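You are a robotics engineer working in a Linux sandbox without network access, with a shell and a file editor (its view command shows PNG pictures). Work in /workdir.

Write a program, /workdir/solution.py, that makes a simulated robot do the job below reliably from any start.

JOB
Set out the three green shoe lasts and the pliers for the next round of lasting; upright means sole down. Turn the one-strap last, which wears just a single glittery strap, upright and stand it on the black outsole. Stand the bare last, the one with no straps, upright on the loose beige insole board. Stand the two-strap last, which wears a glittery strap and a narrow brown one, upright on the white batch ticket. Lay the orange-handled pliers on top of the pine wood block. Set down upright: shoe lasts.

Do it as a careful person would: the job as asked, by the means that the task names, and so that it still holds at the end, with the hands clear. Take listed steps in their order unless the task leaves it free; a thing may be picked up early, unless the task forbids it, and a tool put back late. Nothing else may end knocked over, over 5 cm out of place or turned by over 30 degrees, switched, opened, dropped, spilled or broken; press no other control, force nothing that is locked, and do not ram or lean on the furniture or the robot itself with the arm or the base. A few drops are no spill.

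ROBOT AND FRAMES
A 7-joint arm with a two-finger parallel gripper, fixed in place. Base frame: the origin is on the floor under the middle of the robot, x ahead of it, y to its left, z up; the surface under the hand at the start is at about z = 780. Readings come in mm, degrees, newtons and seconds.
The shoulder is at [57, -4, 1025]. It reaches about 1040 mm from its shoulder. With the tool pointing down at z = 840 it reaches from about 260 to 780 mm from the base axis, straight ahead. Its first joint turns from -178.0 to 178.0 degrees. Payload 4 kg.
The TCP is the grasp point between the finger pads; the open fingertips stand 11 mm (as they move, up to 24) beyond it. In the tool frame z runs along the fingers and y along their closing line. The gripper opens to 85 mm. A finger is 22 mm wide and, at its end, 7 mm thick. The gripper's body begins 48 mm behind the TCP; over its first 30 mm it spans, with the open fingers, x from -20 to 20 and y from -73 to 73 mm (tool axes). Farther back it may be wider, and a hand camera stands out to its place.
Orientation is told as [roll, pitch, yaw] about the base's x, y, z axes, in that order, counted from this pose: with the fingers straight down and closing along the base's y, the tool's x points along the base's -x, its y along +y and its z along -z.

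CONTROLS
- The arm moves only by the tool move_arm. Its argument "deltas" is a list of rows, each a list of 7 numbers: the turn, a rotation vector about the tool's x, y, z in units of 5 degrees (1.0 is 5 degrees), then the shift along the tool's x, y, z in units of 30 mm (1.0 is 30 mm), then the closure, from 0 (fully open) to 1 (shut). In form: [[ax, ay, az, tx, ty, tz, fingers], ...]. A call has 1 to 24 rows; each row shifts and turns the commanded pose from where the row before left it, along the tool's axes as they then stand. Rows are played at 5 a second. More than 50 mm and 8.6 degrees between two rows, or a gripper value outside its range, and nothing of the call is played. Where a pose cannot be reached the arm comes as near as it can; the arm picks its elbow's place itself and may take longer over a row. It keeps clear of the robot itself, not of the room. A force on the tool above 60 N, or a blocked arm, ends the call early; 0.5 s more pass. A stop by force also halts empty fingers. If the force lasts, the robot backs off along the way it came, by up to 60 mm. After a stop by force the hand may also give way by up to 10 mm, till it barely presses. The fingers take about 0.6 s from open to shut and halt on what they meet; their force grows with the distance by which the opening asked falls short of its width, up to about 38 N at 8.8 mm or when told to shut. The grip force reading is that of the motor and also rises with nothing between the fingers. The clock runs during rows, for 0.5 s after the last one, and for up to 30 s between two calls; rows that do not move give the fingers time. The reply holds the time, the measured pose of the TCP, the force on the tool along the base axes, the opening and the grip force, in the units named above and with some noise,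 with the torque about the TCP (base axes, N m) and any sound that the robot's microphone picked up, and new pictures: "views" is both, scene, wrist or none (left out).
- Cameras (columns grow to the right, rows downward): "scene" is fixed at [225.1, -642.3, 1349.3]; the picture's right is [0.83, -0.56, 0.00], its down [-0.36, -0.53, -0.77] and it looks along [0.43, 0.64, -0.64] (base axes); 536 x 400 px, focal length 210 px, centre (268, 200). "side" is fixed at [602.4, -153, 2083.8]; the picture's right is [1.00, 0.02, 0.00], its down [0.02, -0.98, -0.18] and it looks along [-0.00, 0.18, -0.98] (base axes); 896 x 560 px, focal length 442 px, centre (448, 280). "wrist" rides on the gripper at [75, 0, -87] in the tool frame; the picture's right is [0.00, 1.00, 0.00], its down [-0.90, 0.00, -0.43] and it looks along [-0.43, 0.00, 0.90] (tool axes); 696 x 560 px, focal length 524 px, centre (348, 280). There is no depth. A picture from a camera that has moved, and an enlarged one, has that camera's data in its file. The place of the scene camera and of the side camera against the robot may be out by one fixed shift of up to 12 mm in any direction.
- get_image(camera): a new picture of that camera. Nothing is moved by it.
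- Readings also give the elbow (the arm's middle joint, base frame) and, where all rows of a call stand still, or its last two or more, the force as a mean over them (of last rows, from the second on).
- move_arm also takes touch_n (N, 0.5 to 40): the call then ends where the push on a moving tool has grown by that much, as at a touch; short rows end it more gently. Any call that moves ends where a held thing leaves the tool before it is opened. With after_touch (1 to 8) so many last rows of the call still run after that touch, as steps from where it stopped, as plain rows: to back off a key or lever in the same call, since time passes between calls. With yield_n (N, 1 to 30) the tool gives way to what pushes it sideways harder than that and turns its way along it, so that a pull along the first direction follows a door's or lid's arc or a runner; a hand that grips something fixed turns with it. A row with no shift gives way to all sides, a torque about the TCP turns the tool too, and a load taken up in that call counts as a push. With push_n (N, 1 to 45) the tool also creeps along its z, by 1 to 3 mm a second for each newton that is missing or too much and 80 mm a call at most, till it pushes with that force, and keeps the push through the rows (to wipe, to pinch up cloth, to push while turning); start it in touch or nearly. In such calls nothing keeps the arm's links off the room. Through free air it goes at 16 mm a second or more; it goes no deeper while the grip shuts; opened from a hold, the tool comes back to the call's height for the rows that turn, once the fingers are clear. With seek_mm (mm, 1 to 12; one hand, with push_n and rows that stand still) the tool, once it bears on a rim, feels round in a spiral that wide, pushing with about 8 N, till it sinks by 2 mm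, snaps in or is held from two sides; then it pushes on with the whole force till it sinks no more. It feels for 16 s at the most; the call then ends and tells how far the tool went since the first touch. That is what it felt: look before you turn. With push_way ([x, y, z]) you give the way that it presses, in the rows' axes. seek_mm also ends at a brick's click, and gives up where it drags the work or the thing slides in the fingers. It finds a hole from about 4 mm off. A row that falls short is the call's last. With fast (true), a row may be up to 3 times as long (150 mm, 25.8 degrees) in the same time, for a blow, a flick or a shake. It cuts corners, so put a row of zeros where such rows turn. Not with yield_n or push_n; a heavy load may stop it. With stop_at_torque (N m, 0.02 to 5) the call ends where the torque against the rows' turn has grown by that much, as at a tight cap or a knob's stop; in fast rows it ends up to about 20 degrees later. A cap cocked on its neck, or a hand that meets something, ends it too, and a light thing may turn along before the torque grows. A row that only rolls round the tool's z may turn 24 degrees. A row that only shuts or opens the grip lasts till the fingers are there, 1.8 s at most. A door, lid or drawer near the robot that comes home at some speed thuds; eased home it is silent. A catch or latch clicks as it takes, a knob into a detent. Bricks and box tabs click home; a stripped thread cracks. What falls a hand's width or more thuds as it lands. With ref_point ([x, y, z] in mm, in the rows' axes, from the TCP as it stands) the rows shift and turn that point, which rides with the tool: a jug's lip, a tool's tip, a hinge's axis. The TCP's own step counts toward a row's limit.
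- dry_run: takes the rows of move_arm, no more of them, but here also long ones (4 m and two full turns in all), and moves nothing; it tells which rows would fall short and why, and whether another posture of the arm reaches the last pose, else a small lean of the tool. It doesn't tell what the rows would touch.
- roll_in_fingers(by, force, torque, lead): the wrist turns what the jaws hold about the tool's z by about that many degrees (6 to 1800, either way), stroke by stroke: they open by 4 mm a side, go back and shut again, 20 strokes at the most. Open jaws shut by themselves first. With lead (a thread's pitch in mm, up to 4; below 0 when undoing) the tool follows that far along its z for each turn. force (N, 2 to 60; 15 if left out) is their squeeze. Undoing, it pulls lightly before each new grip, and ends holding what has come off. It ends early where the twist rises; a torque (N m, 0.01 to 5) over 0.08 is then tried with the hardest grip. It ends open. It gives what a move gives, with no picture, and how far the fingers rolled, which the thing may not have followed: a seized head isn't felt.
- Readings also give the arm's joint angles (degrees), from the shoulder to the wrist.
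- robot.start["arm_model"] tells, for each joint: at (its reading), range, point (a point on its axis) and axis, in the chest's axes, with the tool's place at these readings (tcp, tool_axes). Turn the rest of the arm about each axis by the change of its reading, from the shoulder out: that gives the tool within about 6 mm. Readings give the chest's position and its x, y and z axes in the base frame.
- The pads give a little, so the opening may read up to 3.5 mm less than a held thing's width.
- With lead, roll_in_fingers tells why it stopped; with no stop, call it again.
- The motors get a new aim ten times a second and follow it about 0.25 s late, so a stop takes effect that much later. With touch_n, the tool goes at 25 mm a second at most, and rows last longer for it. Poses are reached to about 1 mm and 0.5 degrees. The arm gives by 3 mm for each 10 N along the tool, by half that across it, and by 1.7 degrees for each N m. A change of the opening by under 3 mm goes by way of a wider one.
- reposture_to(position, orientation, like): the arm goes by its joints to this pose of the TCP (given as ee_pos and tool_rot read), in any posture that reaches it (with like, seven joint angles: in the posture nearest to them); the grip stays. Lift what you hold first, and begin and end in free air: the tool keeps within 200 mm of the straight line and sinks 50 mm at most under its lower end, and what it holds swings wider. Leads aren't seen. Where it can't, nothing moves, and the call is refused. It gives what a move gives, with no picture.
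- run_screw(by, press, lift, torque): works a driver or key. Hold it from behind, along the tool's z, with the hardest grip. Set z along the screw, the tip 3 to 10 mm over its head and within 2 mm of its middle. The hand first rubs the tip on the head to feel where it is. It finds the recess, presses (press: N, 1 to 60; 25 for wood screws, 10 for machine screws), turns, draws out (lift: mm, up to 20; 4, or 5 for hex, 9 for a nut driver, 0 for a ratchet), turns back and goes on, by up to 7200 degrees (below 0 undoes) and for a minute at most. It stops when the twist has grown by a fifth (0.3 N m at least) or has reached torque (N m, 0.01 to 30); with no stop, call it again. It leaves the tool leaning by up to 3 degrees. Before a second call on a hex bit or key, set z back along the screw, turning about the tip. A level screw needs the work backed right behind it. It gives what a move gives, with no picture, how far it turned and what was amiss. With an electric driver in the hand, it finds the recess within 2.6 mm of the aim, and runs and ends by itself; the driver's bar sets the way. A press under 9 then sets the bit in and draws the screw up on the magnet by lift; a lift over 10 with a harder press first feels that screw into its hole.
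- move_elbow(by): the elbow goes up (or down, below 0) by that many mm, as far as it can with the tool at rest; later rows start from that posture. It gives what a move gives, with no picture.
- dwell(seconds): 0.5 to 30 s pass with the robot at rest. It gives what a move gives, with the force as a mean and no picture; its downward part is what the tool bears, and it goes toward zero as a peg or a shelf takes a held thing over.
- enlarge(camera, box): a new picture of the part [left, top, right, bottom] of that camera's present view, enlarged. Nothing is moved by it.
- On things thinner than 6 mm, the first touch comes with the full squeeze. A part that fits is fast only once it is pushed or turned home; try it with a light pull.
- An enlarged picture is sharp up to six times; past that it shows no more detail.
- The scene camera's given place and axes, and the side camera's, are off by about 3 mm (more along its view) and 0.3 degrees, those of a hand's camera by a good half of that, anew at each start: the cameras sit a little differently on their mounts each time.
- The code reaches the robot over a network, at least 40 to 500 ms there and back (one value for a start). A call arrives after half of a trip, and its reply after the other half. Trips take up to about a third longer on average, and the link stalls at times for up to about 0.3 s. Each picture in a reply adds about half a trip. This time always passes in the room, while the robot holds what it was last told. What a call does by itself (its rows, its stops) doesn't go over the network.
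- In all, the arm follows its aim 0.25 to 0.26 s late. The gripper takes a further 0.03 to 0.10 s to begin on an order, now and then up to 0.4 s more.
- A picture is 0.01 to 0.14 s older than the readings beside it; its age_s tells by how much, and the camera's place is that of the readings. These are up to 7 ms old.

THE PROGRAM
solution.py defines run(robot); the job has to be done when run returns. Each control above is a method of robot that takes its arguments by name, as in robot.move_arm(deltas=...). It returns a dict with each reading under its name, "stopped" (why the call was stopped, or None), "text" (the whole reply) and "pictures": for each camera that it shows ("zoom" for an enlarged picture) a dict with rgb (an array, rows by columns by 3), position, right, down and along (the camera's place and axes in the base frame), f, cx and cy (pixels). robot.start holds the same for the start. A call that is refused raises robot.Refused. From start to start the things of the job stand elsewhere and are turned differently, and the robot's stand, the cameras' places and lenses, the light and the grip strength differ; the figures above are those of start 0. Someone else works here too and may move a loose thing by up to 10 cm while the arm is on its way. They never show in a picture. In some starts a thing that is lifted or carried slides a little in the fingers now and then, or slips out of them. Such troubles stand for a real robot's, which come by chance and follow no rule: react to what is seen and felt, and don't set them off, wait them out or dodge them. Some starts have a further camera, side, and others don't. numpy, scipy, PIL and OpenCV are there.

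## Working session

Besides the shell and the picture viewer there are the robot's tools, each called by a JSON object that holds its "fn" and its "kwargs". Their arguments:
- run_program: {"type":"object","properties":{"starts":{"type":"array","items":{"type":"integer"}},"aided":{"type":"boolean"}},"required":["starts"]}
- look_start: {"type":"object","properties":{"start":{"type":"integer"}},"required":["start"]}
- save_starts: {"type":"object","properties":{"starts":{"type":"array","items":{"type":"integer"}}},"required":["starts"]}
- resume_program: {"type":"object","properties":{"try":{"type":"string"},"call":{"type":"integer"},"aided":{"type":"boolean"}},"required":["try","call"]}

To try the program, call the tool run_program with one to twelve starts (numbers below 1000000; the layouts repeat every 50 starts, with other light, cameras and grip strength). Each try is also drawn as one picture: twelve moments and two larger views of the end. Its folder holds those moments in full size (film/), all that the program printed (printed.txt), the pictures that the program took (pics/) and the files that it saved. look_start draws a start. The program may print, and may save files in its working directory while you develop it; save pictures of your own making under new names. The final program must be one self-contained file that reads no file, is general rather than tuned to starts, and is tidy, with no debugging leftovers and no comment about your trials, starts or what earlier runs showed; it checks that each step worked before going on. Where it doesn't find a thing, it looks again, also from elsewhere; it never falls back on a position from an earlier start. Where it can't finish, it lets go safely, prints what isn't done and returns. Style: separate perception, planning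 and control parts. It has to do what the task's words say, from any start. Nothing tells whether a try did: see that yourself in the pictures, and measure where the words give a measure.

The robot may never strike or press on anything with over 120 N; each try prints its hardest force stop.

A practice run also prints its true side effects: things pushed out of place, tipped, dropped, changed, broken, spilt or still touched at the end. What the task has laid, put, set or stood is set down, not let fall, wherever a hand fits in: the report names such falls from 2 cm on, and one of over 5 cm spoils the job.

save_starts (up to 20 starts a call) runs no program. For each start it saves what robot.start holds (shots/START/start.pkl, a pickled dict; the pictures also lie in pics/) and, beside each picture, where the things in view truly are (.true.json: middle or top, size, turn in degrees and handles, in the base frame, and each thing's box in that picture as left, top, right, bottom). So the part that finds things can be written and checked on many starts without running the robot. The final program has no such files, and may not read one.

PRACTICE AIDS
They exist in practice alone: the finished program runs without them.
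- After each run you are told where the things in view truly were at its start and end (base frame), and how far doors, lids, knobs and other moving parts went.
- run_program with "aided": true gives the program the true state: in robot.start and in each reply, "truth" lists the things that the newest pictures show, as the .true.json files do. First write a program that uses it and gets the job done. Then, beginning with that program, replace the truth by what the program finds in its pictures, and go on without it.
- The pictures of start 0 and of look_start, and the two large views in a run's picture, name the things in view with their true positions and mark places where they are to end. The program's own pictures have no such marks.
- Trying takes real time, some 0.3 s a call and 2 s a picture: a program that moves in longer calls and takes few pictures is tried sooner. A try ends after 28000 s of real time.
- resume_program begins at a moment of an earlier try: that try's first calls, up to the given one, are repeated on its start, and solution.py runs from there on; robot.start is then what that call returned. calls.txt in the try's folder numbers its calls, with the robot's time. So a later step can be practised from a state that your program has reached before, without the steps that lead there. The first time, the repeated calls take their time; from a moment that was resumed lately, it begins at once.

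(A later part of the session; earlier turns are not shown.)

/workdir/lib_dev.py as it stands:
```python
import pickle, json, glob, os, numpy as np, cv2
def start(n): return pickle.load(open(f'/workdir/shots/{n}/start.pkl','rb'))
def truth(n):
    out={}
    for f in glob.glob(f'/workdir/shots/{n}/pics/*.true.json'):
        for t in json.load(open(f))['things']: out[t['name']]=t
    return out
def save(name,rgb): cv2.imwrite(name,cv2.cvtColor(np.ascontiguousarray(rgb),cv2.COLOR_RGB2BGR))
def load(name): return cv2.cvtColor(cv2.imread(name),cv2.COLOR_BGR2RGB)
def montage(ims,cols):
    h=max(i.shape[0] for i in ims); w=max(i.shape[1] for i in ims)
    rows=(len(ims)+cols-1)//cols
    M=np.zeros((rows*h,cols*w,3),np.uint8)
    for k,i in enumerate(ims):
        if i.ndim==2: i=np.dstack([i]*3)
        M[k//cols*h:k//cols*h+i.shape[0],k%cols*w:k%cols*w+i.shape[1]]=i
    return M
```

{"fn": "run_program", "kwargs": {"starts": [0,1,2,3,4,5,6,7,8,9,13,18], "aided": true}}

```text
start 0: the program ran to its end; ended at 55 s after 17 calls; force stops 0; side effects: none; picture: runs/011_start0/film.png
truly, at the start (base frame, mm): one-strap shoe last middle [842.0, -93.0, 812.0], turned -161.0 degrees; right outsole middle [405.0, 1.0, 782.0], turned 78.0 degrees; left-foot bare last middle [786.0, 372.0, 830.0], turned 70.0 degrees; left insole board middle [421.0, 666.0, 804.0], turned 111.0 degrees; two-strap shoe last middle [743.0, 76.0, 832.0], turned -3.0 degrees; batch ticket middle [560.0, -137.0, 781.0], turned -125.0 degrees; lasting pliers middle [437.0, -422.0, 787.0], turned -6.0 degrees; pine test block middle [756.0, -453.0, 797.0], turned 13.0 degrees
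truly, at the end (base frame, mm): one-strap shoe last middle [842.0, -93.0, 812.0], turned -161.0 degrees; right outsole middle [405.0, 1.0, 782.0], turned 78.0 degrees; left-foot bare last middle [786.0, 372.0, 830.0], turned 70.0 degrees; left insole board middle [421.0, 666.0, 804.0], turned 111.0 degrees; two-strap shoe last middle [743.0, 76.0, 832.0], turned -3.0 degrees; batch ticket middle [560.0, -137.0, 781.0], turned -125.0 degrees; lasting pliers middle [437.0, -422.0, 787.0], turned -6.0 degrees; pine test block middle [756.0, -453.0, 797.0], turned 13.0 degrees; pliers handle middle [435.0, -407.0, 786.0], turned to 1.5 degrees (shut 0.0, open 32.0); air stapler middle [507.0, -606.0, 801.0], turned 99.0 degrees; air coupler middle [392.0, -629.0, 800.0], turned 99.0 degrees; stapler trigger middle [536.0, -607.0, 800.0], turned to -0.0 degrees (shut 0.0, open 24.0); magazine cover middle [495.0, -677.0, 799.0], slid to 0.0 (shut 0.0, open 105.0); safety foot middle [612.0, -628.0, 796.0], slid to -0.0 (shut 0.0, open 5.0)
truly, parts that move: power switch turns from 0 (shut) to 90 (open) degrees: 90 at the start, 90 to 90 on the way, 90 at the end; pliers handle turns from 0 (shut) to 32 (open) degrees: 1.5 at the start, 1.5 to 1.5 on the way, 1.5 at the end; safety foot slides from 0 (shut) to 5 (open) mm: -0 at the start, -0 to -0 on the way, -0 at the end; stapler trigger turns from 0 (shut) to 24 (open) degrees: -0 at the start, -0 to -0 on the way, -0 at the end; magazine cover slides from 0 (shut) to 105 (open) mm: 0 at the start, 0 to 0 on the way, 0 at the end
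repost True 7.5
off (np.float64(1.5456618969611293), np.float64(0.2321245641620214)) [-44.  -10.7  -7.1  70.3  -9.1  79.5   9.7] [-32.53240156 -10.74723672   0.          70.54796254  -5.0955772
  78.82894281   6.63153942]
off (np.float64(0.7825111197340676), np.float64(0.1621343926435499)) [ -9.  -11.7 -13.7  70.8  -5.8  78.8   3.5] [ 13.19289191 -11.50409048   0.          71.07848746   2.16281101
  78.81757276  -2.8061418 ]
repost True 18.4
off (np.float64(30.627509847289343), np.float64(4.138531751159881)) [159.5 -11.2  49.9  66.8  29.1  83.  -25.2] [ 94.07626922  -4.40791569   0.          65.4937295    9.50357422
  78.27849126 -12.55810821]
repost True 31.3
off (np.float64(1.3801808725642715), np.float64(0.19521150745142504)) [ 12.3 -22.6   7.6 126.5   6.2  50.2  -7.3] [ 2.03866429e-01 -2.20685542e+01  0.00000000e+00  1.26078675e+02
  3.51020283e-02  5.03298980e+01 -7.86501242e-02]
off (np.float64(2.4142591201650467), np.float64(0.18752616655843513)) [ -1.1  41.4  16.1  44.3 -13.3  69.8   6.6] [-6.94183671 41.02481673  0.         44.16674688 -0.29608651 69.15008165
  0.6813619 ]
off (np.float64(1.359624201940693), np.float64(0.14489674585482815)) [  0.3   3.1  17.9 107.2  -3.3  44.4   5.4] [-16.29384617   3.39901725   0.         106.53505772  -1.57486581
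  44.43884094   3.42055321]
off (np.float64(1.2435974133080607), np.float64(0.14324325357929776)) [-24.2  40.9  23.6  52.7 -22.3  58.9  14. ] [-33.95134301  40.04713277   0.          52.26232948  -1.83472378
  57.07888434   3.59672829]
repost True 53.5

start 1: the program ran to its end; ended at 54 s after 18 calls; force stops 0; side effects: none; picture: runs/011_start1/film.png
truly, at the start (base frame, mm): one-strap shoe last middle [696.0, 424.0, 812.0], turned -116.0 degrees; right outsole middle [471.0, 145.0, 782.0], turned -137.0 degrees; left-foot bare last middle [347.0, 717.0, 830.0], turned 0.0 degrees; left insole board middle [69.0, 538.0, 804.0], turned -137.0 degrees; two-strap shoe last middle [573.0, 537.0, 832.0], turned 45.0 degrees; batch ticket middle [392.0, 294.0, 781.0], turned -120.0 degrees; lasting pliers middle [543.0, 4.0, 787.0], turned -157.0 degrees; pine test block middle [704.0, -30.0, 797.0], turned -143.0 degrees
truly, at the end (base frame, mm): one-strap shoe last middle [696.0, 424.0, 812.0], turned -116.0 degrees; right outsole middle [471.0, 145.0, 782.0], turned -137.0 degrees; left-foot bare last middle [347.0, 717.0, 830.0], turned 0.0 degrees; left insole board middle [69.0, 538.0, 804.0], turned -137.0 degrees; two-strap shoe last middle [573.0, 537.0, 832.0], turned 45.0 degrees; batch ticket middle [392.0, 294.0, 781.0], turned -120.0 degrees; lasting pliers middle [543.0, 4.0, 787.0], turned -157.0 degrees; pine test block middle [704.0, -30.0, 797.0], turned -143.0 degrees; pliers handle middle [552.0, -7.0, 786.0], turned to 1.5 degrees (shut 0.0, open 32.0); air stapler middle [823.0, -176.0, 801.0], turned 144.0 degrees; stapler trigger middle [844.0, -156.0, 800.0], turned to -0.0 degrees (shut 0.0,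 open 24.0); air coupler middle [758.0, -273.0, 800.0], turned 144.0 degrees; safety foot middle [912.0, -117.0, 796.0], slid to -0.0 (shut 0.0, open 5.0); magazine cover middle [864.0, -234.0, 799.0], slid to 0.0 (shut 0.0, open 105.0); staple carton middle [901.0, -257.0, 791.0], turned -102.0 degrees
truly, parts that move: pliers handle turns from 0 (shut) to 32 (open) degrees: 1.5 at the start, 1.5 to 1.5 on the way, 1.5 at the end; stapler trigger turns from 0 (shut) to 24 (open) degrees: -0 at the start, -0 to -0 on the way, -0 at the end; safety foot slides from 0 (shut) to 5 (open) mm: -0 at the start, -0 to -0 on the way, -0 at the end; magazine cover slides from 0 (shut) to 105 (open) mm: 0 at the start, 0 to 0 on the way, 0 at the end
off (np.float64(1.6861515636126356), np.float64(0.24263819304484066)) [-12.7 -12.7  40.8  68.8  11.   79.   -1.9] [-73.54118872  -7.10069137   0.          67.78892764  -9.13567822
  78.59511549  12.02152502]
repost True 11.4
off (np.float64(1.1145451776709574), np.float64(0.2599999718814427)) [-16.3 -12.1 -17.8  70.6  -8.8  79.1   5.9] [ 13.21894837 -11.50792362   0.          71.09672952   2.18055323
  78.80402565  -2.82958714]
repost True 19.4
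off (np.float64(55.92295518157589), np.float64(7.134211268340962)) [163.7 -14.8  49.9  68.3  35.6  85.1 -29.7] [ 94.09870782  -4.3919492    0.          65.49559107   9.51905393
  78.26415418 -12.58090326]
repost True 32.7
off (np.float64(3.443175799690567), np.float64(0.30664078005602335)) [ 34.7  -8.6  11.  117.3   6.1  45.9  -9.4] [ 21.38765037  -8.05308762   0.         117.1660012    2.60285777
  45.3189503   -5.68683826]
off (np.float64(3.3312159476251355), np.float64(0.13393710678382653)) [ 24.6  -2.7  23.2 110.7   1.8  46.2  -1.8] [ 5.26350923e-01 -1.69514335e+00  0.00000000e+00  1.10608625e+02
  6.33967259e-02  4.54265726e+01 -1.38498347e-01]
repost True 52.9

start 2: the program ran to its end; ended at 53 s after 15 calls; force stops 0; side effects: none; picture: runs/011_start2/film.png
truly, at the start (base frame, mm): one-strap shoe last middle [731.0, 389.0, 812.0], turned -116.0 degrees; right outsole middle [431.0, 107.0, 782.0], turned 111.0 degrees; left-foot bare last middle [351.0, 602.0, 830.0], turned 117.0 degrees; left insole board middle [184.0, 356.0, 804.0], turned 136.0 degrees; two-strap shoe last middle [517.0, 431.0, 832.0], turned 36.0 degrees; batch ticket middle [584.0, 173.0, 781.0], turned -45.0 degrees; lasting pliers middle [698.0, -26.0, 787.0], turned -102.0 degrees; pine test block middle [892.0, 214.0, 797.0], turned 83.0 degrees
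truly, at the end (base frame, mm): one-strap shoe last middle [731.0, 389.0, 812.0], turned -116.0 degrees; right outsole middle [431.0, 107.0, 782.0], turned 111.0 degrees; left-foot bare last middle [351.0, 602.0, 830.0], turned 117.0 degrees; left insole board middle [184.0, 356.0, 804.0], turned 136.0 degrees; two-strap shoe last middle [517.0, 431.0, 832.0], turned 36.0 degrees; batch ticket middle [584.0, 173.0, 781.0], turned -45.0 degrees; lasting pliers middle [698.0, -26.0, 787.0], turned -102.0 degrees; pine test block middle [892.0, 214.0, 797.0], turned 83.0 degrees; pliers handle middle [713.0, -25.0, 786.0], turned to 1.5 degrees (shut 0.0, open 32.0); air stapler middle [858.0, -211.0, 801.0], turned 144.0 degrees; magazine cover middle [900.0, -270.0, 799.0], slid to 0.0 (shut 0.0, open 105.0)
truly, parts that move: pliers handle turns from 0 (shut) to 32 (open) degrees: 1.5 at the start, 1.5 to 1.5 on the way, 1.5 at the end; magazine cover slides from 0 (shut) to 105 (open) mm: 0 at the start, 0 to 0 on the way, 0 at the end
repost True 9.3
off (np.float64(2.5834341288160827), np.float64(0.2073044011900455)) [ -6.5 -11.4 -12.1  70.8  -4.9  78.6   2.7] [ 13.21195275 -11.48787086   0.          71.04073778   2.17554912
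  78.83970943  -2.82205065]
off (np.float64(3.1418040094812842), np.float64(0.18867960542012827)) [50.8 -8.5 -3.8 68.9  6.2 78.5 -8.8] [ 56.77995978  -8.88242011   0.          69.14773451   7.95204647
  78.78563675 -10.41191607]
off (np.float64(9.001741141423258), np.float64(1.1016350981260299)) [164.3 -11.5  51.7  66.8  29.3  82.6 -25.1] [ 94.07519171  -4.38490629   0.          65.44749692   9.50206556
  78.30124006 -12.55324274]
repost True 32.0
off (np.float64(0.8070318612803187), np.float64(0.28489515160538637)) [53.7 16.6 12.4 80.7 -2.8 57.7 -1.9] [44.94047623 16.41419536  0.         80.84182796  2.63708721 57.20106461
 -6.05018534]
off (np.float64(1.8407554362963525), np.float64(0.2319946198888182)) [36.4 38.8 13.9 49.1 -9.8 67.3  2.1] [30.82199729 38.83292212  0.         48.22626841  1.31489527 67.31293122
 -3.03365207]
off (np.float64(0.7841630451780913), np.float64(0.28505806951902973)) [ 36.4   7.6  19.8 102.1  -3.1  45.2   1.1] [ 19.27179577   7.82361909   0.         101.47977634   1.69417496
  45.07528095  -3.69444718]
off (np.float64(3.840375003771717), np.float64(0.15139855184086)) [ 36.5 -16.9  12.4 122.8  10.5  48.7 -15.1] [ 18.36370238 -15.48382257   0.         122.41847712   2.59507171
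  47.50121881  -5.74059973]
off (np.float64(1.9191410467328482), np.float64(0.11224169191515455)) [ 21.5  45.4  19.4  42.9 -16.8  62.8   5.7] [14.80525176 45.34269959  0.         42.14417961  0.7600453  61.8618307
 -1.48914341]
off (np.float64(1.548056625203258), np.float64(0.24083420831127636)) [ 15.6  19.4  25.5  86.6 -13.4  50.6  11.1] [-2.41380828 18.89657768  0.         85.68915505 -0.15917245 49.75464444
  0.35573391]

start 3: the program ran to its end; ended at 53 s after 17 calls; force stops 0; side effects: none; picture: runs/011_start3/film.png
truly, at the start (base frame, mm): one-strap shoe last middle [731.0, 389.0, 812.0], turned -116.0 degrees; right outsole middle [420.0, 101.0, 782.0], turned 146.0 degrees; left-foot bare last middle [245.0, 791.0, 830.0], turned 113.0 degrees; left insole board middle [159.0, 423.0, 804.0], turned 25.0 degrees; two-strap shoe last middle [542.0, 438.0, 832.0], turned 42.0 degrees; batch ticket middle [465.0, 235.0, 781.0], turned -48.0 degrees; lasting pliers middle [615.0, -128.0, 787.0], turned 135.0 degrees; pine test block middle [678.0, 36.0, 797.0], turned -69.0 degrees; pliers handle middle [607.0, -140.0, 786.0], turned to 1.5 degrees (shut 0.0, open 32.0)
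truly, at the end (base frame, mm): one-strap shoe last middle [731.0, 389.0, 812.0], turned -116.0 degrees; right outsole middle [420.0, 101.0, 782.0], turned 146.0 degrees; left-foot bare last middle [245.0, 791.0, 830.0], turned 113.0 degrees; left insole board middle [159.0, 423.0, 804.0], turned 25.0 degrees; two-strap shoe last middle [542.0, 438.0, 832.0], turned 42.0 degrees; batch ticket middle [465.0, 235.0, 781.0], turned -48.0 degrees; lasting pliers middle [615.0, -128.0, 787.0], turned 135.0 degrees; pine test block middle [678.0, 36.0, 797.0], turned -69.0 degrees; pliers handle middle [607.0, -140.0, 786.0], turned to 1.5 degrees (shut 0.0, open 32.0); air stapler middle [858.0, -211.0, 801.0], turned 144.0 degrees; air coupler middle [793.0, -308.0, 800.0], turned 144.0 degrees; stapler trigger middle [879.0, -191.0, 800.0], turned to -0.0 degrees (shut 0.0, open 24.0)
truly, parts that move: pliers handle turns from 0 (shut) to 32 (open) degrees: 1.5 at the start, 1.5 to 1.5 on the way, 1.5 at the end; stapler trigger turns from 0 (shut) to 24 (open) degrees: -0 at the start, -0 to -0 on the way, -0 at the end
repost True 7.5
off (np.float64(2.0499945725791826), np.float64(0.16439976226315592)) [-14.  -12.  -16.8  71.1  -7.6  78.9   5. ] [ 13.21195256 -11.50078814   0.          71.09169468   2.17583439
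  78.80169721  -2.82352255]
repost True 17.9
off (np.float64(48.22823674671373), np.float64(5.836841389641073)) [163.8 -13.7  51.2  67.   33.6  84.8 -27.6] [ 94.07519109  -4.39772976   0.          65.50031171   9.50343466
  78.26179742 -12.5599851 ]
repost True 33.2
off (np.float64(2.25661898401416), np.float64(0.33155706744765917)) [53.9 19.8 15.9 76.6 -6.1 58.6  1. ] [43.71604047 19.59825784  0.         76.37002705  2.42307383 58.47219236
 -5.57241838]
off (np.float64(1.1579249332128918), np.float64(0.2896377186031134)) [ 38.3  39.1  18.7  49.  -13.4  67.7   4.3] [30.82199726 38.8328088   0.         48.2636733   1.31525336 67.27564948
 -3.03457979]
off (np.float64(2.3166333666831176), np.float64(0.4302508132043598)) [ 50.1  -3.8  16.7 113.8   5.4  44.2  -9. ] [ 32.55853569  -3.35635363   0.         113.31851123   3.54438678
  44.54521975  -7.7116682 ]
off (np.float64(1.570843023276855), np.float64(0.3941706129691226)) [ 44.6 -19.1  17.7 124.1  14.9  49.5 -20.3] [ 18.11024576 -17.37234046   0.         123.60115216   2.6630228
  48.21367736  -5.9130613 ]
repost True 49.5

start 4: the program ran to its end; ended at 55 s after 17 calls; force stops 0; side effects: none; picture: runs/011_start4/film.png
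truly, at the start (base frame, mm): one-strap shoe last middle [842.0, 7.0, 812.0], turned -161.0 degrees; right outsole middle [396.0, 18.0, 782.0], turned -90.0 degrees; left-foot bare last middle [723.0, 403.0, 830.0], turned 73.0 degrees; left insole board middle [484.0, 645.0, 804.0], turned 9.0 degrees; two-strap shoe last middle [743.0, 176.0, 832.0], turned -3.0 degrees; batch ticket middle [527.0, 112.0, 781.0], turned 174.0 degrees; lasting pliers middle [542.0, -146.0, 787.0], turned 112.0 degrees; pine test block middle [865.0, -266.0, 797.0], turned 61.0 degrees; pliers handle middle [530.0, -155.0, 786.0], turned to 1.5 degrees (shut 0.0, open 32.0); air stapler middle [507.0, -506.0, 801.0], turned 99.0 degrees; stapler trigger middle [536.0, -507.0, 800.0], turned to -0.0 degrees (shut 0.0, open 24.0); air coupler middle [392.0, -529.0, 800.0], turned 99.0 degrees; safety foot middle [612.0, -528.0, 796.0], slid to -0.0 (shut 0.0, open 5.0); magazine cover middle [495.0, -577.0, 799.0], slid to 0.0 (shut 0.0, open 105.0); staple carton middle [505.0, -619.0, 791.0], turned -147.0 degrees
truly, at the end (base frame, mm): one-strap shoe last middle [842.0, 7.0, 812.0], turned -161.0 degrees; right outsole middle [396.0, 18.0, 782.0], turned -90.0 degrees; left-foot bare last middle [723.0, 403.0, 830.0], turned 73.0 degrees; left insole board middle [484.0, 645.0, 804.0], turned 9.0 degrees; two-strap shoe last middle [743.0, 176.0, 832.0], turned -3.0 degrees; batch ticket middle [527.0, 112.0, 781.0], turned 174.0 degrees; lasting pliers middle [542.0, -146.0, 787.0], turned 112.0 degrees; pine test block middle [865.0, -266.0, 797.0], turned 61.0 degrees; medium heel band middle [1030.0, -187.0, 804.0]; pliers handle middle [530.0, -155.0, 786.0], turned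 to 1.5 degrees (shut 0.0, open 32.0); safety foot middle [612.0, -528.0, 796.0], slid to -0.0 (shut 0.0, open 5.0); air stapler middle [507.0, -506.0, 801.0], turned 99.0 degrees
truly, parts that move: pliers handle turns from 0 (shut) to 32 (open) degrees: 1.5 at the start, 1.5 to 1.5 on the way, 1.5 at the end; stapler trigger turns from 0 (shut) to 24 (open) degrees: -0 at the start, -0 to -0 on the way, -0 at the end; safety foot slides from 0 (shut) to 5 (open) mm: -0 at the start, -0 to -0 on the way, -0 at the end; magazine cover slides from 0 (shut) to 105 (open) mm: 0 at the start, 0 to 0 on the way, 0 at the end
repost True 8.3
off (np.float64(1.9415299685432543), np.float64(0.27856773474307334)) [ -9.8 -11.3 -14.3  69.9  -5.9  79.7   3.5] [ 13.22967635 -11.50134423   0.          71.07031239   2.18766391
  78.82420154  -2.8382398 ]
repost True 19.9
off (np.float64(56.58772728558923), np.float64(7.104441054220736)) [141.5  -9.2  40.8  66.9  23.3  81.6 -21.3] [ 94.09810622  -4.38165242   0.          65.46483394   9.51795305
  78.28424574 -12.57691723]
repost True 31.6
off (np.float64(3.1661251142965194), np.float64(0.14799186930843444)) [33.1 39.   3.8 44.7 -1.7 70.7 -1.5] [32.04635288 39.15592241  0.         44.35867819  1.33389622 70.85907633
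 -3.06184724]
off (np.float64(0.946726109755764), np.float64(0.18494447774463912)) [ 15.9 -23.9   6.7 126.8   7.2  51.6  -9.7] [  3.77820983 -23.46555776   0.         126.73784716   0.65435936
  51.07424505  -1.47088582]
off (np.float64(0.9148544222387671), np.float64(0.30391549960028175)) [  5.9  40.1  14.   46.2 -11.1  69.    5.2] [ 5.36326685e-01  3.99699452e+01  0.00000000e+00  4.61418169e+01
  2.79806959e-02  6.82282525e+01 -6.44673607e-02]
off (np.float64(1.8759325989920779), np.float64(0.28035039735762246)) [  2.1   0.4  20.7 108.4  -2.6  45.5   4.9] [-17.98679626   1.12603517   0.         107.78475579  -1.76754374
  45.47170075   3.86380247]
repost True 53.2

start 5: the program ran to its end; ended at 51 s after 18 calls; force stops 0; side effects: none; picture: runs/011_start5/film.png
truly, at the start (base frame, mm): one-strap shoe last middle [792.0, -243.0, 812.0], turned -161.0 degrees; right outsole middle [346.0, -232.0, 782.0], turned -90.0 degrees; left-foot bare last middle [714.0, 169.0, 830.0], turned 123.0 degrees; left insole board middle [422.0, 331.0, 804.0], turned -71.0 degrees; two-strap shoe last middle [742.0, -72.0, 832.0], turned 3.0 degrees; batch ticket middle [471.0, -260.0, 781.0], turned 61.0 degrees; lasting pliers middle [444.0, -480.0, 787.0], turned -137.0 degrees; pine test block middle [621.0, -445.0, 797.0], turned 48.0 degrees
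truly, at the end (base frame, mm): one-strap shoe last middle [792.0, -243.0, 812.0], turned -161.0 degrees; right outsole middle [346.0, -232.0, 782.0], turned -90.0 degrees; left-foot bare last middle [714.0, 169.0, 830.0], turned 123.0 degrees; left insole board middle [422.0, 331.0, 804.0], turned -71.0 degrees; two-strap shoe last middle [742.0, -72.0, 832.0], turned 3.0 degrees; batch ticket middle [471.0, -260.0, 781.0], turned 61.0 degrees; lasting pliers middle [444.0, -480.0, 787.0], turned -137.0 degrees; pine test block middle [621.0, -445.0, 797.0], turned 48.0 degrees; pliers handle middle [456.0, -488.0, 786.0], turned to 1.5 degrees (shut 0.0, open 32.0); air stapler middle [457.0, -756.0, 801.0], turned 99.0 degrees; stapler trigger middle [486.0, -757.0, 800.0], turned to -0.0 degrees (shut 0.0, open 24.0); air coupler middle [342.0, -779.0, 800.0], turned 99.0 degrees
truly, parts that move: pliers handle turns from 0 (shut) to 32 (open) degrees: 1.5 at the start, 1.5 to 1.5 on the way, 1.5 at the end; stapler trigger turns from 0 (shut) to 24 (open) degrees: -0 at the start, -0 to -0 on the way, -0 at the end
repost True 7.7
off (np.float64(1.5602175602307264), np.float64(0.1745123323620726)) [-63.8 -11.  -19.7  69.8 -15.9  80.4  14.9] [-32.50740932 -10.76025194   0.          70.57637579  -5.07902609
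  78.8116899    6.6109981 ]
repost True 16.2
off (np.float64(1.412586241107139), np.float64(0.22760399718519794)) [ 25.6  -9.3 -21.3  68.5  -1.4  78.5  -3. ] [ 56.78539099  -8.89926424   0.          69.20587542   7.95680165
  78.74539008 -10.42250553]
repost False 20.1
off (np.float64(98.11540886464513), np.float64(12.769137945763754)) [ 90.   -8.7   5.4  68.9  12.2  79.7 -15. ] [ 94.07458986  -4.40100177   0.          65.50653679   9.50313756
  78.25879797 -12.55995283]
off (np.float64(4.425338259147606), np.float64(0.39842982038547214)) [ 68.5  -1.7  23.1 107.3   5.2  48.6  -9.5] [ 45.37226114  -1.25379784   0.         106.9263356    4.16474232
  48.92222907  -9.29263992]
repost True 31.5
off (np.float64(1.0296966824800349), np.float64(0.12200815831514586)) [-22.   -1.1  12.7 111.2  -3.2  44.3   7.7] [-34.6398774   -0.87791383   0.         110.96421498  -3.54782792
  44.42089854   7.71306102]
off (np.float64(2.325718580789352), np.float64(0.2704242450617656)) [-1.900e+01 -1.960e+01  1.720e+01  1.243e+02  5.700e+00  4.870e+01
  1.000e-01] [-45.01328631 -18.05624671   0.         123.99002305  -6.38128047
  49.00780271  14.28854194]
repost True 47.1

start 6: the program ran to its end; ended at 45 s after 16 calls; force stops 0; side effects: none; picture: runs/011_start6/film.png
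truly, at the start (base frame, mm): one-strap shoe last middle [742.0, -293.0, 812.0], turned -161.0 degrees; right outsole middle [313.0, -272.0, 782.0], turned -81.0 degrees; left-foot bare last middle [652.0, 320.0, 830.0], turned 100.0 degrees; left insole board middle [401.0, 184.0, 804.0], turned 42.0 degrees; two-strap shoe last middle [668.0, -17.0, 832.0], turned 66.0 degrees; batch ticket middle [459.0, -308.0, 781.0], turned 36.0 degrees; lasting pliers middle [350.0, -578.0, 787.0], turned 22.0 degrees; pine test block middle [679.0, -492.0, 797.0], turned -114.0 degrees; pliers handle middle [341.0, -567.0, 786.0], turned to 1.5 degrees (shut 0.0, open 32.0)
truly, at the end (base frame, mm): one-strap shoe last middle [742.0, -293.0, 812.0], turned -161.0 degrees; right outsole middle [313.0, -272.0, 782.0], turned -81.0 degrees; left-foot bare last middle [652.0, 320.0, 830.0], turned 100.0 degrees; left insole board middle [401.0, 184.0, 804.0], turned 42.0 degrees; two-strap shoe last middle [668.0, -17.0, 832.0], turned 66.0 degrees; batch ticket middle [459.0, -308.0, 781.0], turned 36.0 degrees; lasting pliers middle [350.0, -578.0, 787.0], turned 22.0 degrees; pine test block middle [679.0, -492.0, 797.0], turned -114.0 degrees; pliers handle middle [341.0, -567.0, 786.0], turned to 1.5 degrees (shut 0.0, open 32.0); air stapler middle [407.0, -806.0, 801.0], turned 99.0 degrees; air coupler middle [292.0, -829.0, 800.0], turned 99.0 degrees; stapler trigger middle [436.0, -807.0, 800.0], turned to -0.0 degrees (shut 0.0, open 24.0); magazine cover middle [395.0, -877.0, 799.0], slid to 0.0 (shut 0.0, open 105.0); safety foot middle [512.0, -828.0, 796.0], slid to -0.0 (shut 0.0, open 5.0)
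truly, parts that move: pliers handle turns from 0 (shut) to 32 (open) degrees: 1.5 at the start, 1.5 to 1.5 on the way, 1.5 at the end; stapler trigger turns from 0 (shut) to 24 (open) degrees: -0 at the start, -0 to -0 on the way, -0 at the end; magazine cover slides from 0 (shut) to 105 (open) mm: 0 at the start, 0 to 0 on the way, 0 at the end; safety foot slides from 0 (shut) to 5 (open) mm: -0 at the start, -0 to -0 on the way, -0 at the end
off (np.float64(1.2901066713338285), np.float64(0.20880612142508906)) [-62.6 -11.1 -19.2  69.8 -15.4  80.4  14.5] [-32.52334546 -10.75033198   0.          70.52868819  -5.08909077
  78.85052947   6.62157011]
repost True 10.9
off (np.float64(4.586372133582307), np.float64(0.20880612142509)) [ 25.6  -9.7 -22.2  69.2  -0.9  78.2  -4.1] [ 56.80843064  -8.88589692   0.          69.15537917   7.9711357
  78.78493338 -10.43746558]
repost False 14.3
off (np.float64(96.61943648790708), np.float64(12.766790094114615)) [ 70.6  -8.2  -8.9  68.6   7.3  78.8 -11.4] [ 94.09810252  -4.37988542   0.          65.44809053   9.51743739
  78.29901546 -12.57438496]
off (np.float64(1.703944260608385), np.float64(0.17029366127771828)) [36.4 22.9 11.7 72.  -5.  60.   1.1] [29.34823588 22.62384029  0.         72.21291842  1.61009117 59.5481512
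 -3.70705614]
off (np.float64(2.8702236760464848), np.float64(0.6020788121793791)) [ 18.9  14.5  27.4  84.8 -10.5  57.    9.3] [-1.6557435  13.60724939  0.         84.63560689 -0.10326722 56.09732025
  0.23601286]
repost True 30.9
off (np.float64(1.1589012936191225), np.float64(0.17745717172263636)) [-71.1 -17.7 -11.  123.7 -14.9  50.   25.9] [-53.92481728 -17.46302149   0.         123.61972423  -7.37975967
  48.98950136  16.55314808]
off (np.float64(1.5331736152931292), np.float64(0.40601558617506356)) [-73.   20.8 -10.5  83.7   1.4  50.3   4.6] [-65.36366058  20.07616623   0.          83.97143374  -3.67611776
  50.49693982   8.25833124]

start 7: the program ran to its end; ended at 50 s after 16 calls; force stops 0; side effects: none; picture: runs/011_start7/film.png
truly, at the start (base frame, mm): one-strap shoe last middle [731.0, 389.0, 812.0], turned -116.0 degrees; right outsole middle [400.0, 143.0, 782.0], turned 173.0 degrees; left-foot bare last middle [531.0, 761.0, 830.0], turned 30.0 degrees; left insole board middle [85.0, 581.0, 804.0], turned -147.0 degrees; two-strap shoe last middle [615.0, 560.0, 832.0], turned 63.0 degrees; batch ticket middle [584.0, 173.0, 781.0], turned -45.0 degrees; lasting pliers middle [651.0, -57.0, 787.0], turned -63.0 degrees; pine test block middle [829.0, 169.0, 797.0], turned -121.0 degrees
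truly, at the end (base frame, mm): one-strap shoe last middle [731.0, 389.0, 812.0], turned -116.0 degrees; right outsole middle [400.0, 143.0, 782.0], turned 173.0 degrees; left-foot bare last middle [531.0, 761.0, 830.0], turned 30.0 degrees; left insole board middle [85.0, 581.0, 804.0], turned -147.0 degrees; two-strap shoe last middle [615.0, 560.0, 832.0], turned 63.0 degrees; batch ticket middle [584.0, 173.0, 781.0], turned -45.0 degrees; lasting pliers middle [651.0, -57.0, 787.0], turned -63.0 degrees; pine test block middle [829.0, 169.0, 797.0], turned -121.0 degrees; pliers handle middle [662.0, -47.0, 786.0], turned to 1.5 degrees (shut 0.0, open 32.0); air stapler middle [858.0, -211.0, 801.0], turned 144.0 degrees; stapler trigger middle [879.0, -191.0, 800.0], turned to -0.0 degrees (shut 0.0, open 24.0); air coupler middle [793.0, -308.0, 800.0], turned 144.0 degrees
truly, parts that move: pliers handle turns from 0 (shut) to 32 (open) degrees: 1.5 at the start, 1.5 to 1.5 on the way, 1.5 at the end; stapler trigger turns from 0 (shut) to 24 (open) degrees: -0 at the start, -0 to -0 on the way, -0 at the end
repost True 7.3
off (np.float64(3.4513558649184604), np.float64(0.11661903397880183)) [-32.1 -10.6   1.1  70.7  -5.5  78.7   7.4] [-32.52546092 -10.71545888   0.          70.50162608  -5.09065107
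  78.84291146   6.62413228]
off (np.float64(1.2682109481510353), np.float64(0.215291031271595)) [-12.2 -11.8 -15.7  70.9  -6.9  78.7   4.4] [ 13.17519324 -11.47415489   0.          71.0339459    2.15072486
  78.83159407  -2.79003737]
repost True 18.1
off (np.float64(50.631203332162), np.float64(6.300126854884718)) [165.5 -14.5  51.6  67.4  35.2  85.1 -28.9] [ 94.053342    -4.39473412   0.          65.4591464    9.4876499
  78.29628903 -12.53428941]
repost True 29.7
off (np.float64(1.5592807053372724), np.float64(0.2721547550039646)) [35.5 38.9 12.2 48.  -8.5 68.2  1.8] [30.80840349 38.84272748  0.         48.21277985  1.30848881 67.31630269
 -3.01885033]
off (np.float64(1.5555970779217834), np.float64(0.2318597134778435)) [ 39.8 -18.7   9.1 124.4  10.3  49.1 -15.9] [ 26.4117628  -18.10660179   0.         123.99269201   3.88039401
  48.673879    -8.64496543]
off (np.float64(1.267198717011653), np.float64(0.22040070873403256)) [ 35.4   7.6  18.9 102.1  -2.9  45.    0.8] [ 19.25118206   7.83851741   0.         101.47137076   1.68178376
  45.06821797  -3.66725089]
off (np.float64(0.41734374299653904), np.float64(0.381512850199827)) [ 20.3  41.2  19.8  47.8 -15.6  67.3   6.5] [12.68310257 40.86233402  0.         47.19558081  0.54891993 66.28764208
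 -1.26698166]
off (np.float64(2.05425904205677), np.float64(0.2924309694608071)) [ 15.3  13.5  27.2  94.4 -10.8  48.1  10.1] [-5.76351367 13.04404366  0.         93.78786475 -0.44605067 47.51092174
  0.98597785]

start 8: the program ran to its end; ended at 51 s after 16 calls; force stops 0; side effects: none; picture: runs/011_start8/film.png
truly, at the start (base frame, mm): one-strap shoe last middle [766.0, 424.0, 812.0], turned -116.0 degrees; right outsole middle [444.0, 117.0, 782.0], turned -45.0 degrees; left-foot bare last middle [319.0, 751.0, 830.0], turned 126.0 degrees; left insole board middle [138.0, 558.0, 804.0], turned -10.0 degrees; two-strap shoe last middle [579.0, 573.0, 832.0], turned 41.0 degrees; batch ticket middle [549.0, 224.0, 781.0], turned -38.0 degrees; lasting pliers middle [729.0, 69.0, 787.0], turned -45.0 degrees; pine test block middle [1020.0, 162.0, 797.0], turned 5.0 degrees
truly, at the end (base frame, mm): one-strap shoe last middle [766.0, 424.0, 812.0], turned -116.0 degrees; right outsole middle [444.0, 117.0, 782.0], turned -45.0 degrees; left-foot bare last middle [319.0, 751.0, 830.0], turned 126.0 degrees; left insole board middle [138.0, 558.0, 804.0], turned -10.0 degrees; two-strap shoe last middle [579.0, 573.0, 832.0], turned 41.0 degrees; batch ticket middle [549.0, 224.0, 781.0], turned -38.0 degrees; lasting pliers middle [729.0, 69.0, 787.0], turned -45.0 degrees; pine test block middle [1020.0, 162.0, 797.0], turned 5.0 degrees; pliers handle middle [736.0, 82.0, 786.0], turned to 1.5 degrees (shut 0.0, open 32.0); air stapler middle [894.0, -176.0, 801.0], turned 144.0 degrees; stapler trigger middle [915.0, -156.0, 800.0], turned to -0.0 degrees (shut 0.0, open 24.0)
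truly, parts that move: pliers handle turns from 0 (shut) to 32 (open) degrees: 1.5 at the start, 1.5 to 1.5 on the way, 1.5 at the end; stapler trigger turns from 0 (shut) to 24 (open) degrees: -0 at the start, -0 to -0 on the way, -0 at the end
repost True 8.2
off (np.float64(2.9054655801239684), np.float64(0.284515400961152)) [ -9.8 -12.1 -14.2  71.6  -6.3  78.2   3.9] [ 13.15934242 -11.52978669   0.          71.1418459    2.14038427
  78.77885076  -2.77810721]
repost True 18.4
off (np.float64(17.076618105131292), np.float64(1.9391689500543663)) [175.4 -15.6  54.2  67.   38.2  86.1 -30.4] [ 94.10209061  -4.43633608   0.          65.56433296   9.52213316
  78.24062455 -12.58800147]
repost True 30.8
off (np.float64(4.04308629575393), np.float64(0.3211973746060212)) [51.5 38.6  8.2 44.8 -4.7 70.9 -1.3] [48.90617495 38.65046859  0.         44.96111452  1.92660025 70.79870198
 -4.42505338]
off (np.float64(0.8942953957488031), np.float64(0.1340356895087046)) [36.1 38.7 10.4 52.  -7.1 59.2  1.3] [31.84171165 38.7510568   0.         51.96260711  1.71655201 58.66942839
 -3.36734129]
off (np.float64(2.7416579008364144), np.float64(0.17710125477111316)) [ 39.    5.8  14.5 104.5  -0.3  44.   -2.5] [ 26.00512776   5.99313595   0.         103.68529048   2.34238317
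  44.73493976  -5.09867889]
off (np.float64(1.1978174475626011), np.float64(0.14348821320505697)) [ 35.8 -13.9  12.6 121.    8.9  47.4 -12.6] [ 19.04182198 -13.15380304   0.         120.95769621   2.54769971
  46.62676959  -5.60876909]
off (np.float64(2.1823391361061324), np.float64(0.18648211486280325)) [ 15.4  50.2  17.2  42.6 -17.6  48.    6.7] [ 9.85989009 50.31672583  0.         41.55282191  0.73852002 47.47583323
 -1.13288784]
off (np.float64(1.3418347747001096), np.float64(0.20215969468598088)) [ 19.1  23.8  20.6  79.3 -12.2  53.    8.7] [ 6.07588061 23.42960735  0.         78.96388936  0.36784513 51.94860059
 -0.82969603]

start 9: the program ran to its end; ended at 60 s after 18 calls; force stops 0; side effects: none; picture: runs/011_start9/film.png
truly, at the start (base frame, mm): one-strap shoe last middle [766.0, 353.0, 812.0], turned -116.0 degrees; right outsole middle [444.0, 46.0, 782.0], turned -45.0 degrees; left-foot bare last middle [318.0, 537.0, 830.0], turned 135.0 degrees; left insole board middle [191.0, 358.0, 804.0], turned -91.0 degrees; two-strap shoe last middle [563.0, 406.0, 832.0], turned 34.0 degrees; batch ticket middle [464.0, 204.0, 781.0], turned -36.0 degrees; lasting pliers middle [729.0, -10.0, 787.0], turned 128.0 degrees; pine test block middle [834.0, 117.0, 797.0], turned -79.0 degrees
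truly, at the end (base frame, mm): one-strap shoe last middle [766.0, 353.0, 812.0], turned -116.0 degrees; right outsole middle [444.0, 46.0, 782.0], turned -45.0 degrees; left-foot bare last middle [318.0, 537.0, 830.0], turned 135.0 degrees; left insole board middle [191.0, 358.0, 804.0], turned -91.0 degrees; two-strap shoe last middle [563.0, 406.0, 832.0], turned 34.0 degrees; batch ticket middle [464.0, 204.0, 781.0], turned -36.0 degrees; lasting pliers middle [729.0, -10.0, 787.0], turned 128.0 degrees; pine test block middle [834.0, 117.0, 797.0], turned -79.0 degrees; pliers handle middle [720.0, -22.0, 786.0], turned to 1.5 degrees (shut 0.0, open 32.0); air stapler middle [894.0, -247.0, 801.0], turned 144.0 degrees; stapler trigger middle [915.0, -227.0, 800.0], turned to -0.0 degrees (shut 0.0, open 24.0)
truly, parts that move: pliers handle turns from 0 (shut) to 32 (open) degrees: 1.5 at the start, 1.5 to 1.5 on the way, 1.5 at the end; stapler trigger turns from 0 (shut) to 24 (open) degrees: -0 at the start, -0 to -0 on the way, -0 at the end
off (np.float64(1.8869747973299797), np.float64(0.23212456416202)) [-19.4 -11.2  38.2  68.6   7.2  78.3   0.7] [-73.50913577  -7.09644678   0.          67.73698572  -9.11289716
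  78.63777824  11.98566686]
repost True 11.9
off (np.float64(2.2566166323163315), np.float64(0.34296279577707456)) [-11.8 -12.2 -15.3  71.   -7.   78.9   4.1] [ 13.24173219 -11.48024826   0.          71.02879191   2.19566792
  78.8450086   -2.84803036]
repost True 20.4
off (np.float64(42.84187479333597), np.float64(5.141358590308362)) [166.3 -14.1  52.2  67.3  34.5  84.9 -28.3] [ 94.07351877  -4.36661843   0.          65.42482928   9.50080742
  78.30531808 -12.55102985]
repost True 33.4
off (np.float64(4.732507684929587), np.float64(0.31088851124528316)) [70.9 11.7  4.9 87.6  2.2 55.2 -7.9] [66.81247761 12.15334398  0.         86.88910586  3.90197097 55.54846706
 -8.92808237]
off (np.float64(2.4066200681444583), np.float64(0.18796447831130705)) [51.1 18.9 15.7 77.7 -5.1 58.5  0.1] [40.29794981 18.92112778  0.         77.30720848  2.29162984 58.20121393
 -5.26685709]
off (np.float64(1.303290101629108), np.float64(0.2716496551042028)) [ 33.   41.3  16.3  44.3 -12.2  69.7   3.5] [27.19020215 41.44196816  0.         43.35819501  1.13111166 69.5639078
 -2.60206245]
off (np.float64(2.548477670057774), np.float64(0.24863090351571346)) [ 46.4  -6.2  15.4 116.    6.6  44.7 -10.3] [ 29.19847145  -5.57037665   0.         115.2450224    3.35468643
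  44.81624583  -7.31038666]
off (np.float64(0.6946872236325023), np.float64(0.17617258538123629)) [ 18.1  40.5  23.4  49.4 -18.6  66.8   8.2] [ 8.81944029 40.01611677  0.         48.76935718  0.39652793 65.55741022
 -0.91553156]
repost True 54.3

start 13: the program ran to its end; ended at 54 s after 17 calls; force stops 0; side effects: none; picture: runs/011_start13/film.png
truly, at the start (base frame, mm): one-strap shoe last middle [601.0, -590.0, 812.0], turned 154.0 degrees; right outsole middle [379.0, -231.0, 782.0], turned 1.0 degrees; left-foot bare last middle [811.0, -224.0, 830.0], turned 54.0 degrees; left insole board middle [637.0, -107.0, 804.0], turned -151.0 degrees; two-strap shoe last middle [650.0, -401.0, 832.0], turned -48.0 degrees; batch ticket middle [385.0, -443.0, 781.0], turned -135.0 degrees; lasting pliers middle [130.0, -504.0, 787.0], turned 48.0 degrees; pine test block middle [292.0, -787.0, 797.0], turned -46.0 degrees
truly, at the end (base frame, mm): one-strap shoe last middle [601.0, -590.0, 812.0], turned 154.0 degrees; right outsole middle [379.0, -231.0, 782.0], turned 1.0 degrees; left-foot bare last middle [811.0, -224.0, 830.0], turned 54.0 degrees; left insole board middle [637.0, -107.0, 804.0], turned -151.0 degrees; two-strap shoe last middle [650.0, -401.0, 832.0], turned -48.0 degrees; batch ticket middle [385.0, -443.0, 781.0], turned -135.0 degrees; lasting pliers middle [130.0, -504.0, 787.0], turned 48.0 degrees; pine test block middle [292.0, -787.0, 797.0], turned -46.0 degrees; pliers handle middle [117.0, -497.0, 786.0], turned to 1.5 degrees (shut 0.0, open 32.0); air stapler middle [1.0, -717.0, 801.0], turned 54.0 degrees; air coupler middle [-96.0, -651.0, 800.0], turned 54.0 degrees; stapler trigger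 middle [21.0, -738.0, 800.0], turned to -0.0 degrees (shut 0.0, open 24.0); magazine cover middle [-58.0, -758.0, 799.0], slid to 0.0 (shut 0.0, open 105.0)
truly, parts that move: pliers handle turns from 0 (shut) to 32 (open) degrees: 1.5 at the start, 1.5 to 1.5 on the way, 1.5 at the end; safety foot slides from 0 (shut) to 5 (open) mm: -0 at the start, -0 to -0 on the way, -0 at the end; stapler trigger turns from 0 (shut) to 24 (open) degrees: -0 at the start, -0 to -0 on the way, -0 at the end; magazine cover slides from 0 (shut) to 105 (open) mm: 0 at the start, 0 to 0 on the way, 0 at the end
repost True 8.6
off (np.float64(0.9107368212682172), np.float64(0.2152910312715982)) [-55.5 -11.  -14.6  70.3 -13.   79.7  12.8] [-32.5383937  -10.74242883   0.          70.54865831  -5.09970659
  78.82392109   6.63729611]
repost True 17.0
off (np.float64(1.9870398155491227), np.float64(0.20880612142509)) [ 26.1  -9.1 -21.8  68.3  -0.5  78.7  -4.1] [ 56.76667983  -8.90305591   0.          69.19389449   7.9438956
  78.75876306 -10.40386931]
repost False 21.1
off (np.float64(122.42243336919732), np.float64(15.767759480810843)) [ 57.9  -9.1 -14.7  68.9   3.6  78.6  -8.4] [ 94.07666666  -4.40819719   0.          65.49829611   9.5039844
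  78.27432241 -12.55918124]
repost True 29.0
off (np.float64(0.6838499029140735), np.float64(0.3099198467540049)) [-30.4 -14.4   8.  121.8  -2.   47.    8.5] [-40.47793755 -14.14637971   0.         121.58535405  -5.35556955
  47.30908652  11.86669008]
off (np.float64(0.8805468062005284), np.float64(0.32169347120771813)) [-29.6  28.7  10.9  62.4  -9.   64.3   8.5] [-35.17473982  28.57791006   0.          62.46726542  -1.69661719
  63.34670604   3.91984665]
off (np.float64(1.183436517240006), np.float64(0.24268485375013418)) [-44.4  43.7  13.4  39.2 -13.4  72.4   8.9] [-48.46931239  43.74892075   0.          38.97626088  -1.82275251
  71.67793473   4.17841375]
off (np.float64(0.5207625528382952), np.float64(0.11936198280354182)) [-43.8   7.5  14.8 102.1  -8.2  45.6  13.5] [-56.38865547   7.63051612   0.         101.73541962  -4.49327779
  45.24788194   9.82735634]
off (np.float64(0.657865842635257), np.float64(0.1948095738345357)) [-69.5  48.   19.1  33.9 -18.8  74.2  10.8] [-74.82317457  47.89055587   0.          33.58207276  -2.34316756
  72.97218252   5.35759229]
off (np.float64(0.8999824034209112), np.float64(0.2888365947917428)) [-65.3   1.6  21.8 107.5  -7.3  46.   15.3] [-86.23368374   2.10526151   0.         106.76742496  -6.41152146
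  46.03685718  14.12357907]

start 18: the program ran to its end; ended at 52 s after 17 calls; force stops 0; side effects: none; picture: runs/011_start18/film.png
truly, at the start (base frame, mm): one-strap shoe last middle [671.0, -519.0, 812.0], turned 154.0 degrees; right outsole middle [502.0, -206.0, 782.0], turned -56.0 degrees; left-foot bare last middle [914.0, -208.0, 830.0], turned -63.0 degrees; left insole board middle [899.0, 218.0, 804.0], turned -13.0 degrees; two-strap shoe last middle [754.0, -334.0, 832.0], turned -61.0 degrees; batch ticket middle [422.0, -364.0, 781.0], turned 143.0 degrees; lasting pliers middle [215.0, -442.0, 787.0], turned 172.0 degrees; pine test block middle [480.0, -752.0, 797.0], turned -168.0 degrees
truly, at the end (base frame, mm): one-strap shoe last middle [671.0, -519.0, 812.0], turned 154.0 degrees; right outsole middle [502.0, -206.0, 782.0], turned -56.0 degrees; left-foot bare last middle [914.0, -208.0, 830.0], turned -63.0 degrees; left insole board middle [899.0, 218.0, 804.0], turned -13.0 degrees; two-strap shoe last middle [754.0, -334.0, 832.0], turned -61.0 degrees; batch ticket middle [422.0, -364.0, 781.0], turned 143.0 degrees; lasting pliers middle [215.0, -442.0, 787.0], turned 172.0 degrees; pine test block middle [480.0, -752.0, 797.0], turned -168.0 degrees; pliers handle middle [216.0, -457.0, 786.0], turned to 1.5 degrees (shut 0.0, open 32.0); air stapler middle [71.0, -646.0, 801.0], turned 54.0 degrees; air coupler middle [-26.0, -581.0, 800.0], turned 54.0 degrees; stapler trigger middle [91.0, -667.0, 800.0], turned to -0.0 degrees (shut 0.0, open 24.0); magazine cover middle [13.0, -687.0, 799.0], slid to 0.0 (shut 0.0, open 105.0); safety foot middle [131.0, -736.0, 796.0], slid to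 -0.0 (shut 0.0, open 5.0)
truly, parts that move: pliers handle turns from 0 (shut) to 32 (open) degrees: 1.5 at the start, 1.5 to 1.5 on the way, 1.5 at the end; safety foot slides from 0 (shut) to 5 (open) mm: -0 at the start, -0 to -0 on the way, -0 at the end; stapler trigger turns from 0 (shut) to 24 (open) degrees: -0 at the start, -0 to -0 on the way, -0 at the end; magazine cover slides from 0 (shut) to 105 (open) mm: 0 at the start, 0 to 0 on the way, 0 at the end
repost True 8.8
off (np.float64(1.5620550853773896), np.float64(0.23999999999999164)) [-54.7 -10.9 -14.   70.3 -12.7  79.3  12.7] [-32.54743033 -10.71198456   0.          70.48695993  -5.10523965
  78.85574589   6.64239124]
repost True 16.3
off (np.float64(1.758153466130833), np.float64(0.31194400019078355)) [ 25.6  -9.1 -21.4  68.3  -1.4  78.6  -3.5] [ 56.72853941  -8.8936094    0.          69.14686178   7.91744306
  78.79141996 -10.36513849]
repost False 19.8
off (np.float64(104.5569545735598), np.float64(13.03377719942442)) [109.8  -9.6  20.3  68.8  17.8  80.7 -18.3] [ 94.0548097   -4.40916883   0.          65.45962176   9.48814605
  78.31026915 -12.53323325]
repost True 30.8
off (np.float64(1.8826015259662832), np.float64(0.24788181954376964)) [-38.1   2.4  10.6 107.5  -5.7  44.9  11.2] [-47.89575629   2.84726282   0.         107.10125715  -4.37787947
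  44.64769169   9.53802856]
off (np.float64(3.686510725267062), np.float64(0.18299112098504347)) [-57.1  46.4  16.3  40.3 -17.7  64.2  11.3] [-62.15431851  45.93325773   0.          40.97568625  -2.70145104
  62.54187417   5.2954286 ]
off (np.float64(1.4300725876057625), np.float64(0.34228245485696335)) [-55.3  -4.5  19.  113.2  -4.4  45.6  12.9] [-75.45693217  -3.39714374   0.         112.14455354  -6.80415192
  46.23747714  15.01558289]
```

```bash
cd /workdir; cat > data.py <<'E'
from lib_dev import *
def views(pat='runs/0*/views.pkl'):
    for f in sorted(glob.glob(pat)):
        log,T=pickle.load(open(f,'rb')); yield f.split('/')[1],log,T
E
python3 -c "
from data import *
ims=[]
for nm,log,T in views():
    for n,p in log:
        if n in ('batch ticket','right outsole','lasting pliers'): ims.append((n,p['rgb'][40:420,110:590]))
ims=[cv2.resize(i,(300,238),interpolation=cv2.INTER_AREA) for n,i in sorted(ims,key=lambda a:a[0])]
save('tmp/m.png',montage(ims,6))"
```

```text
(no output)
```

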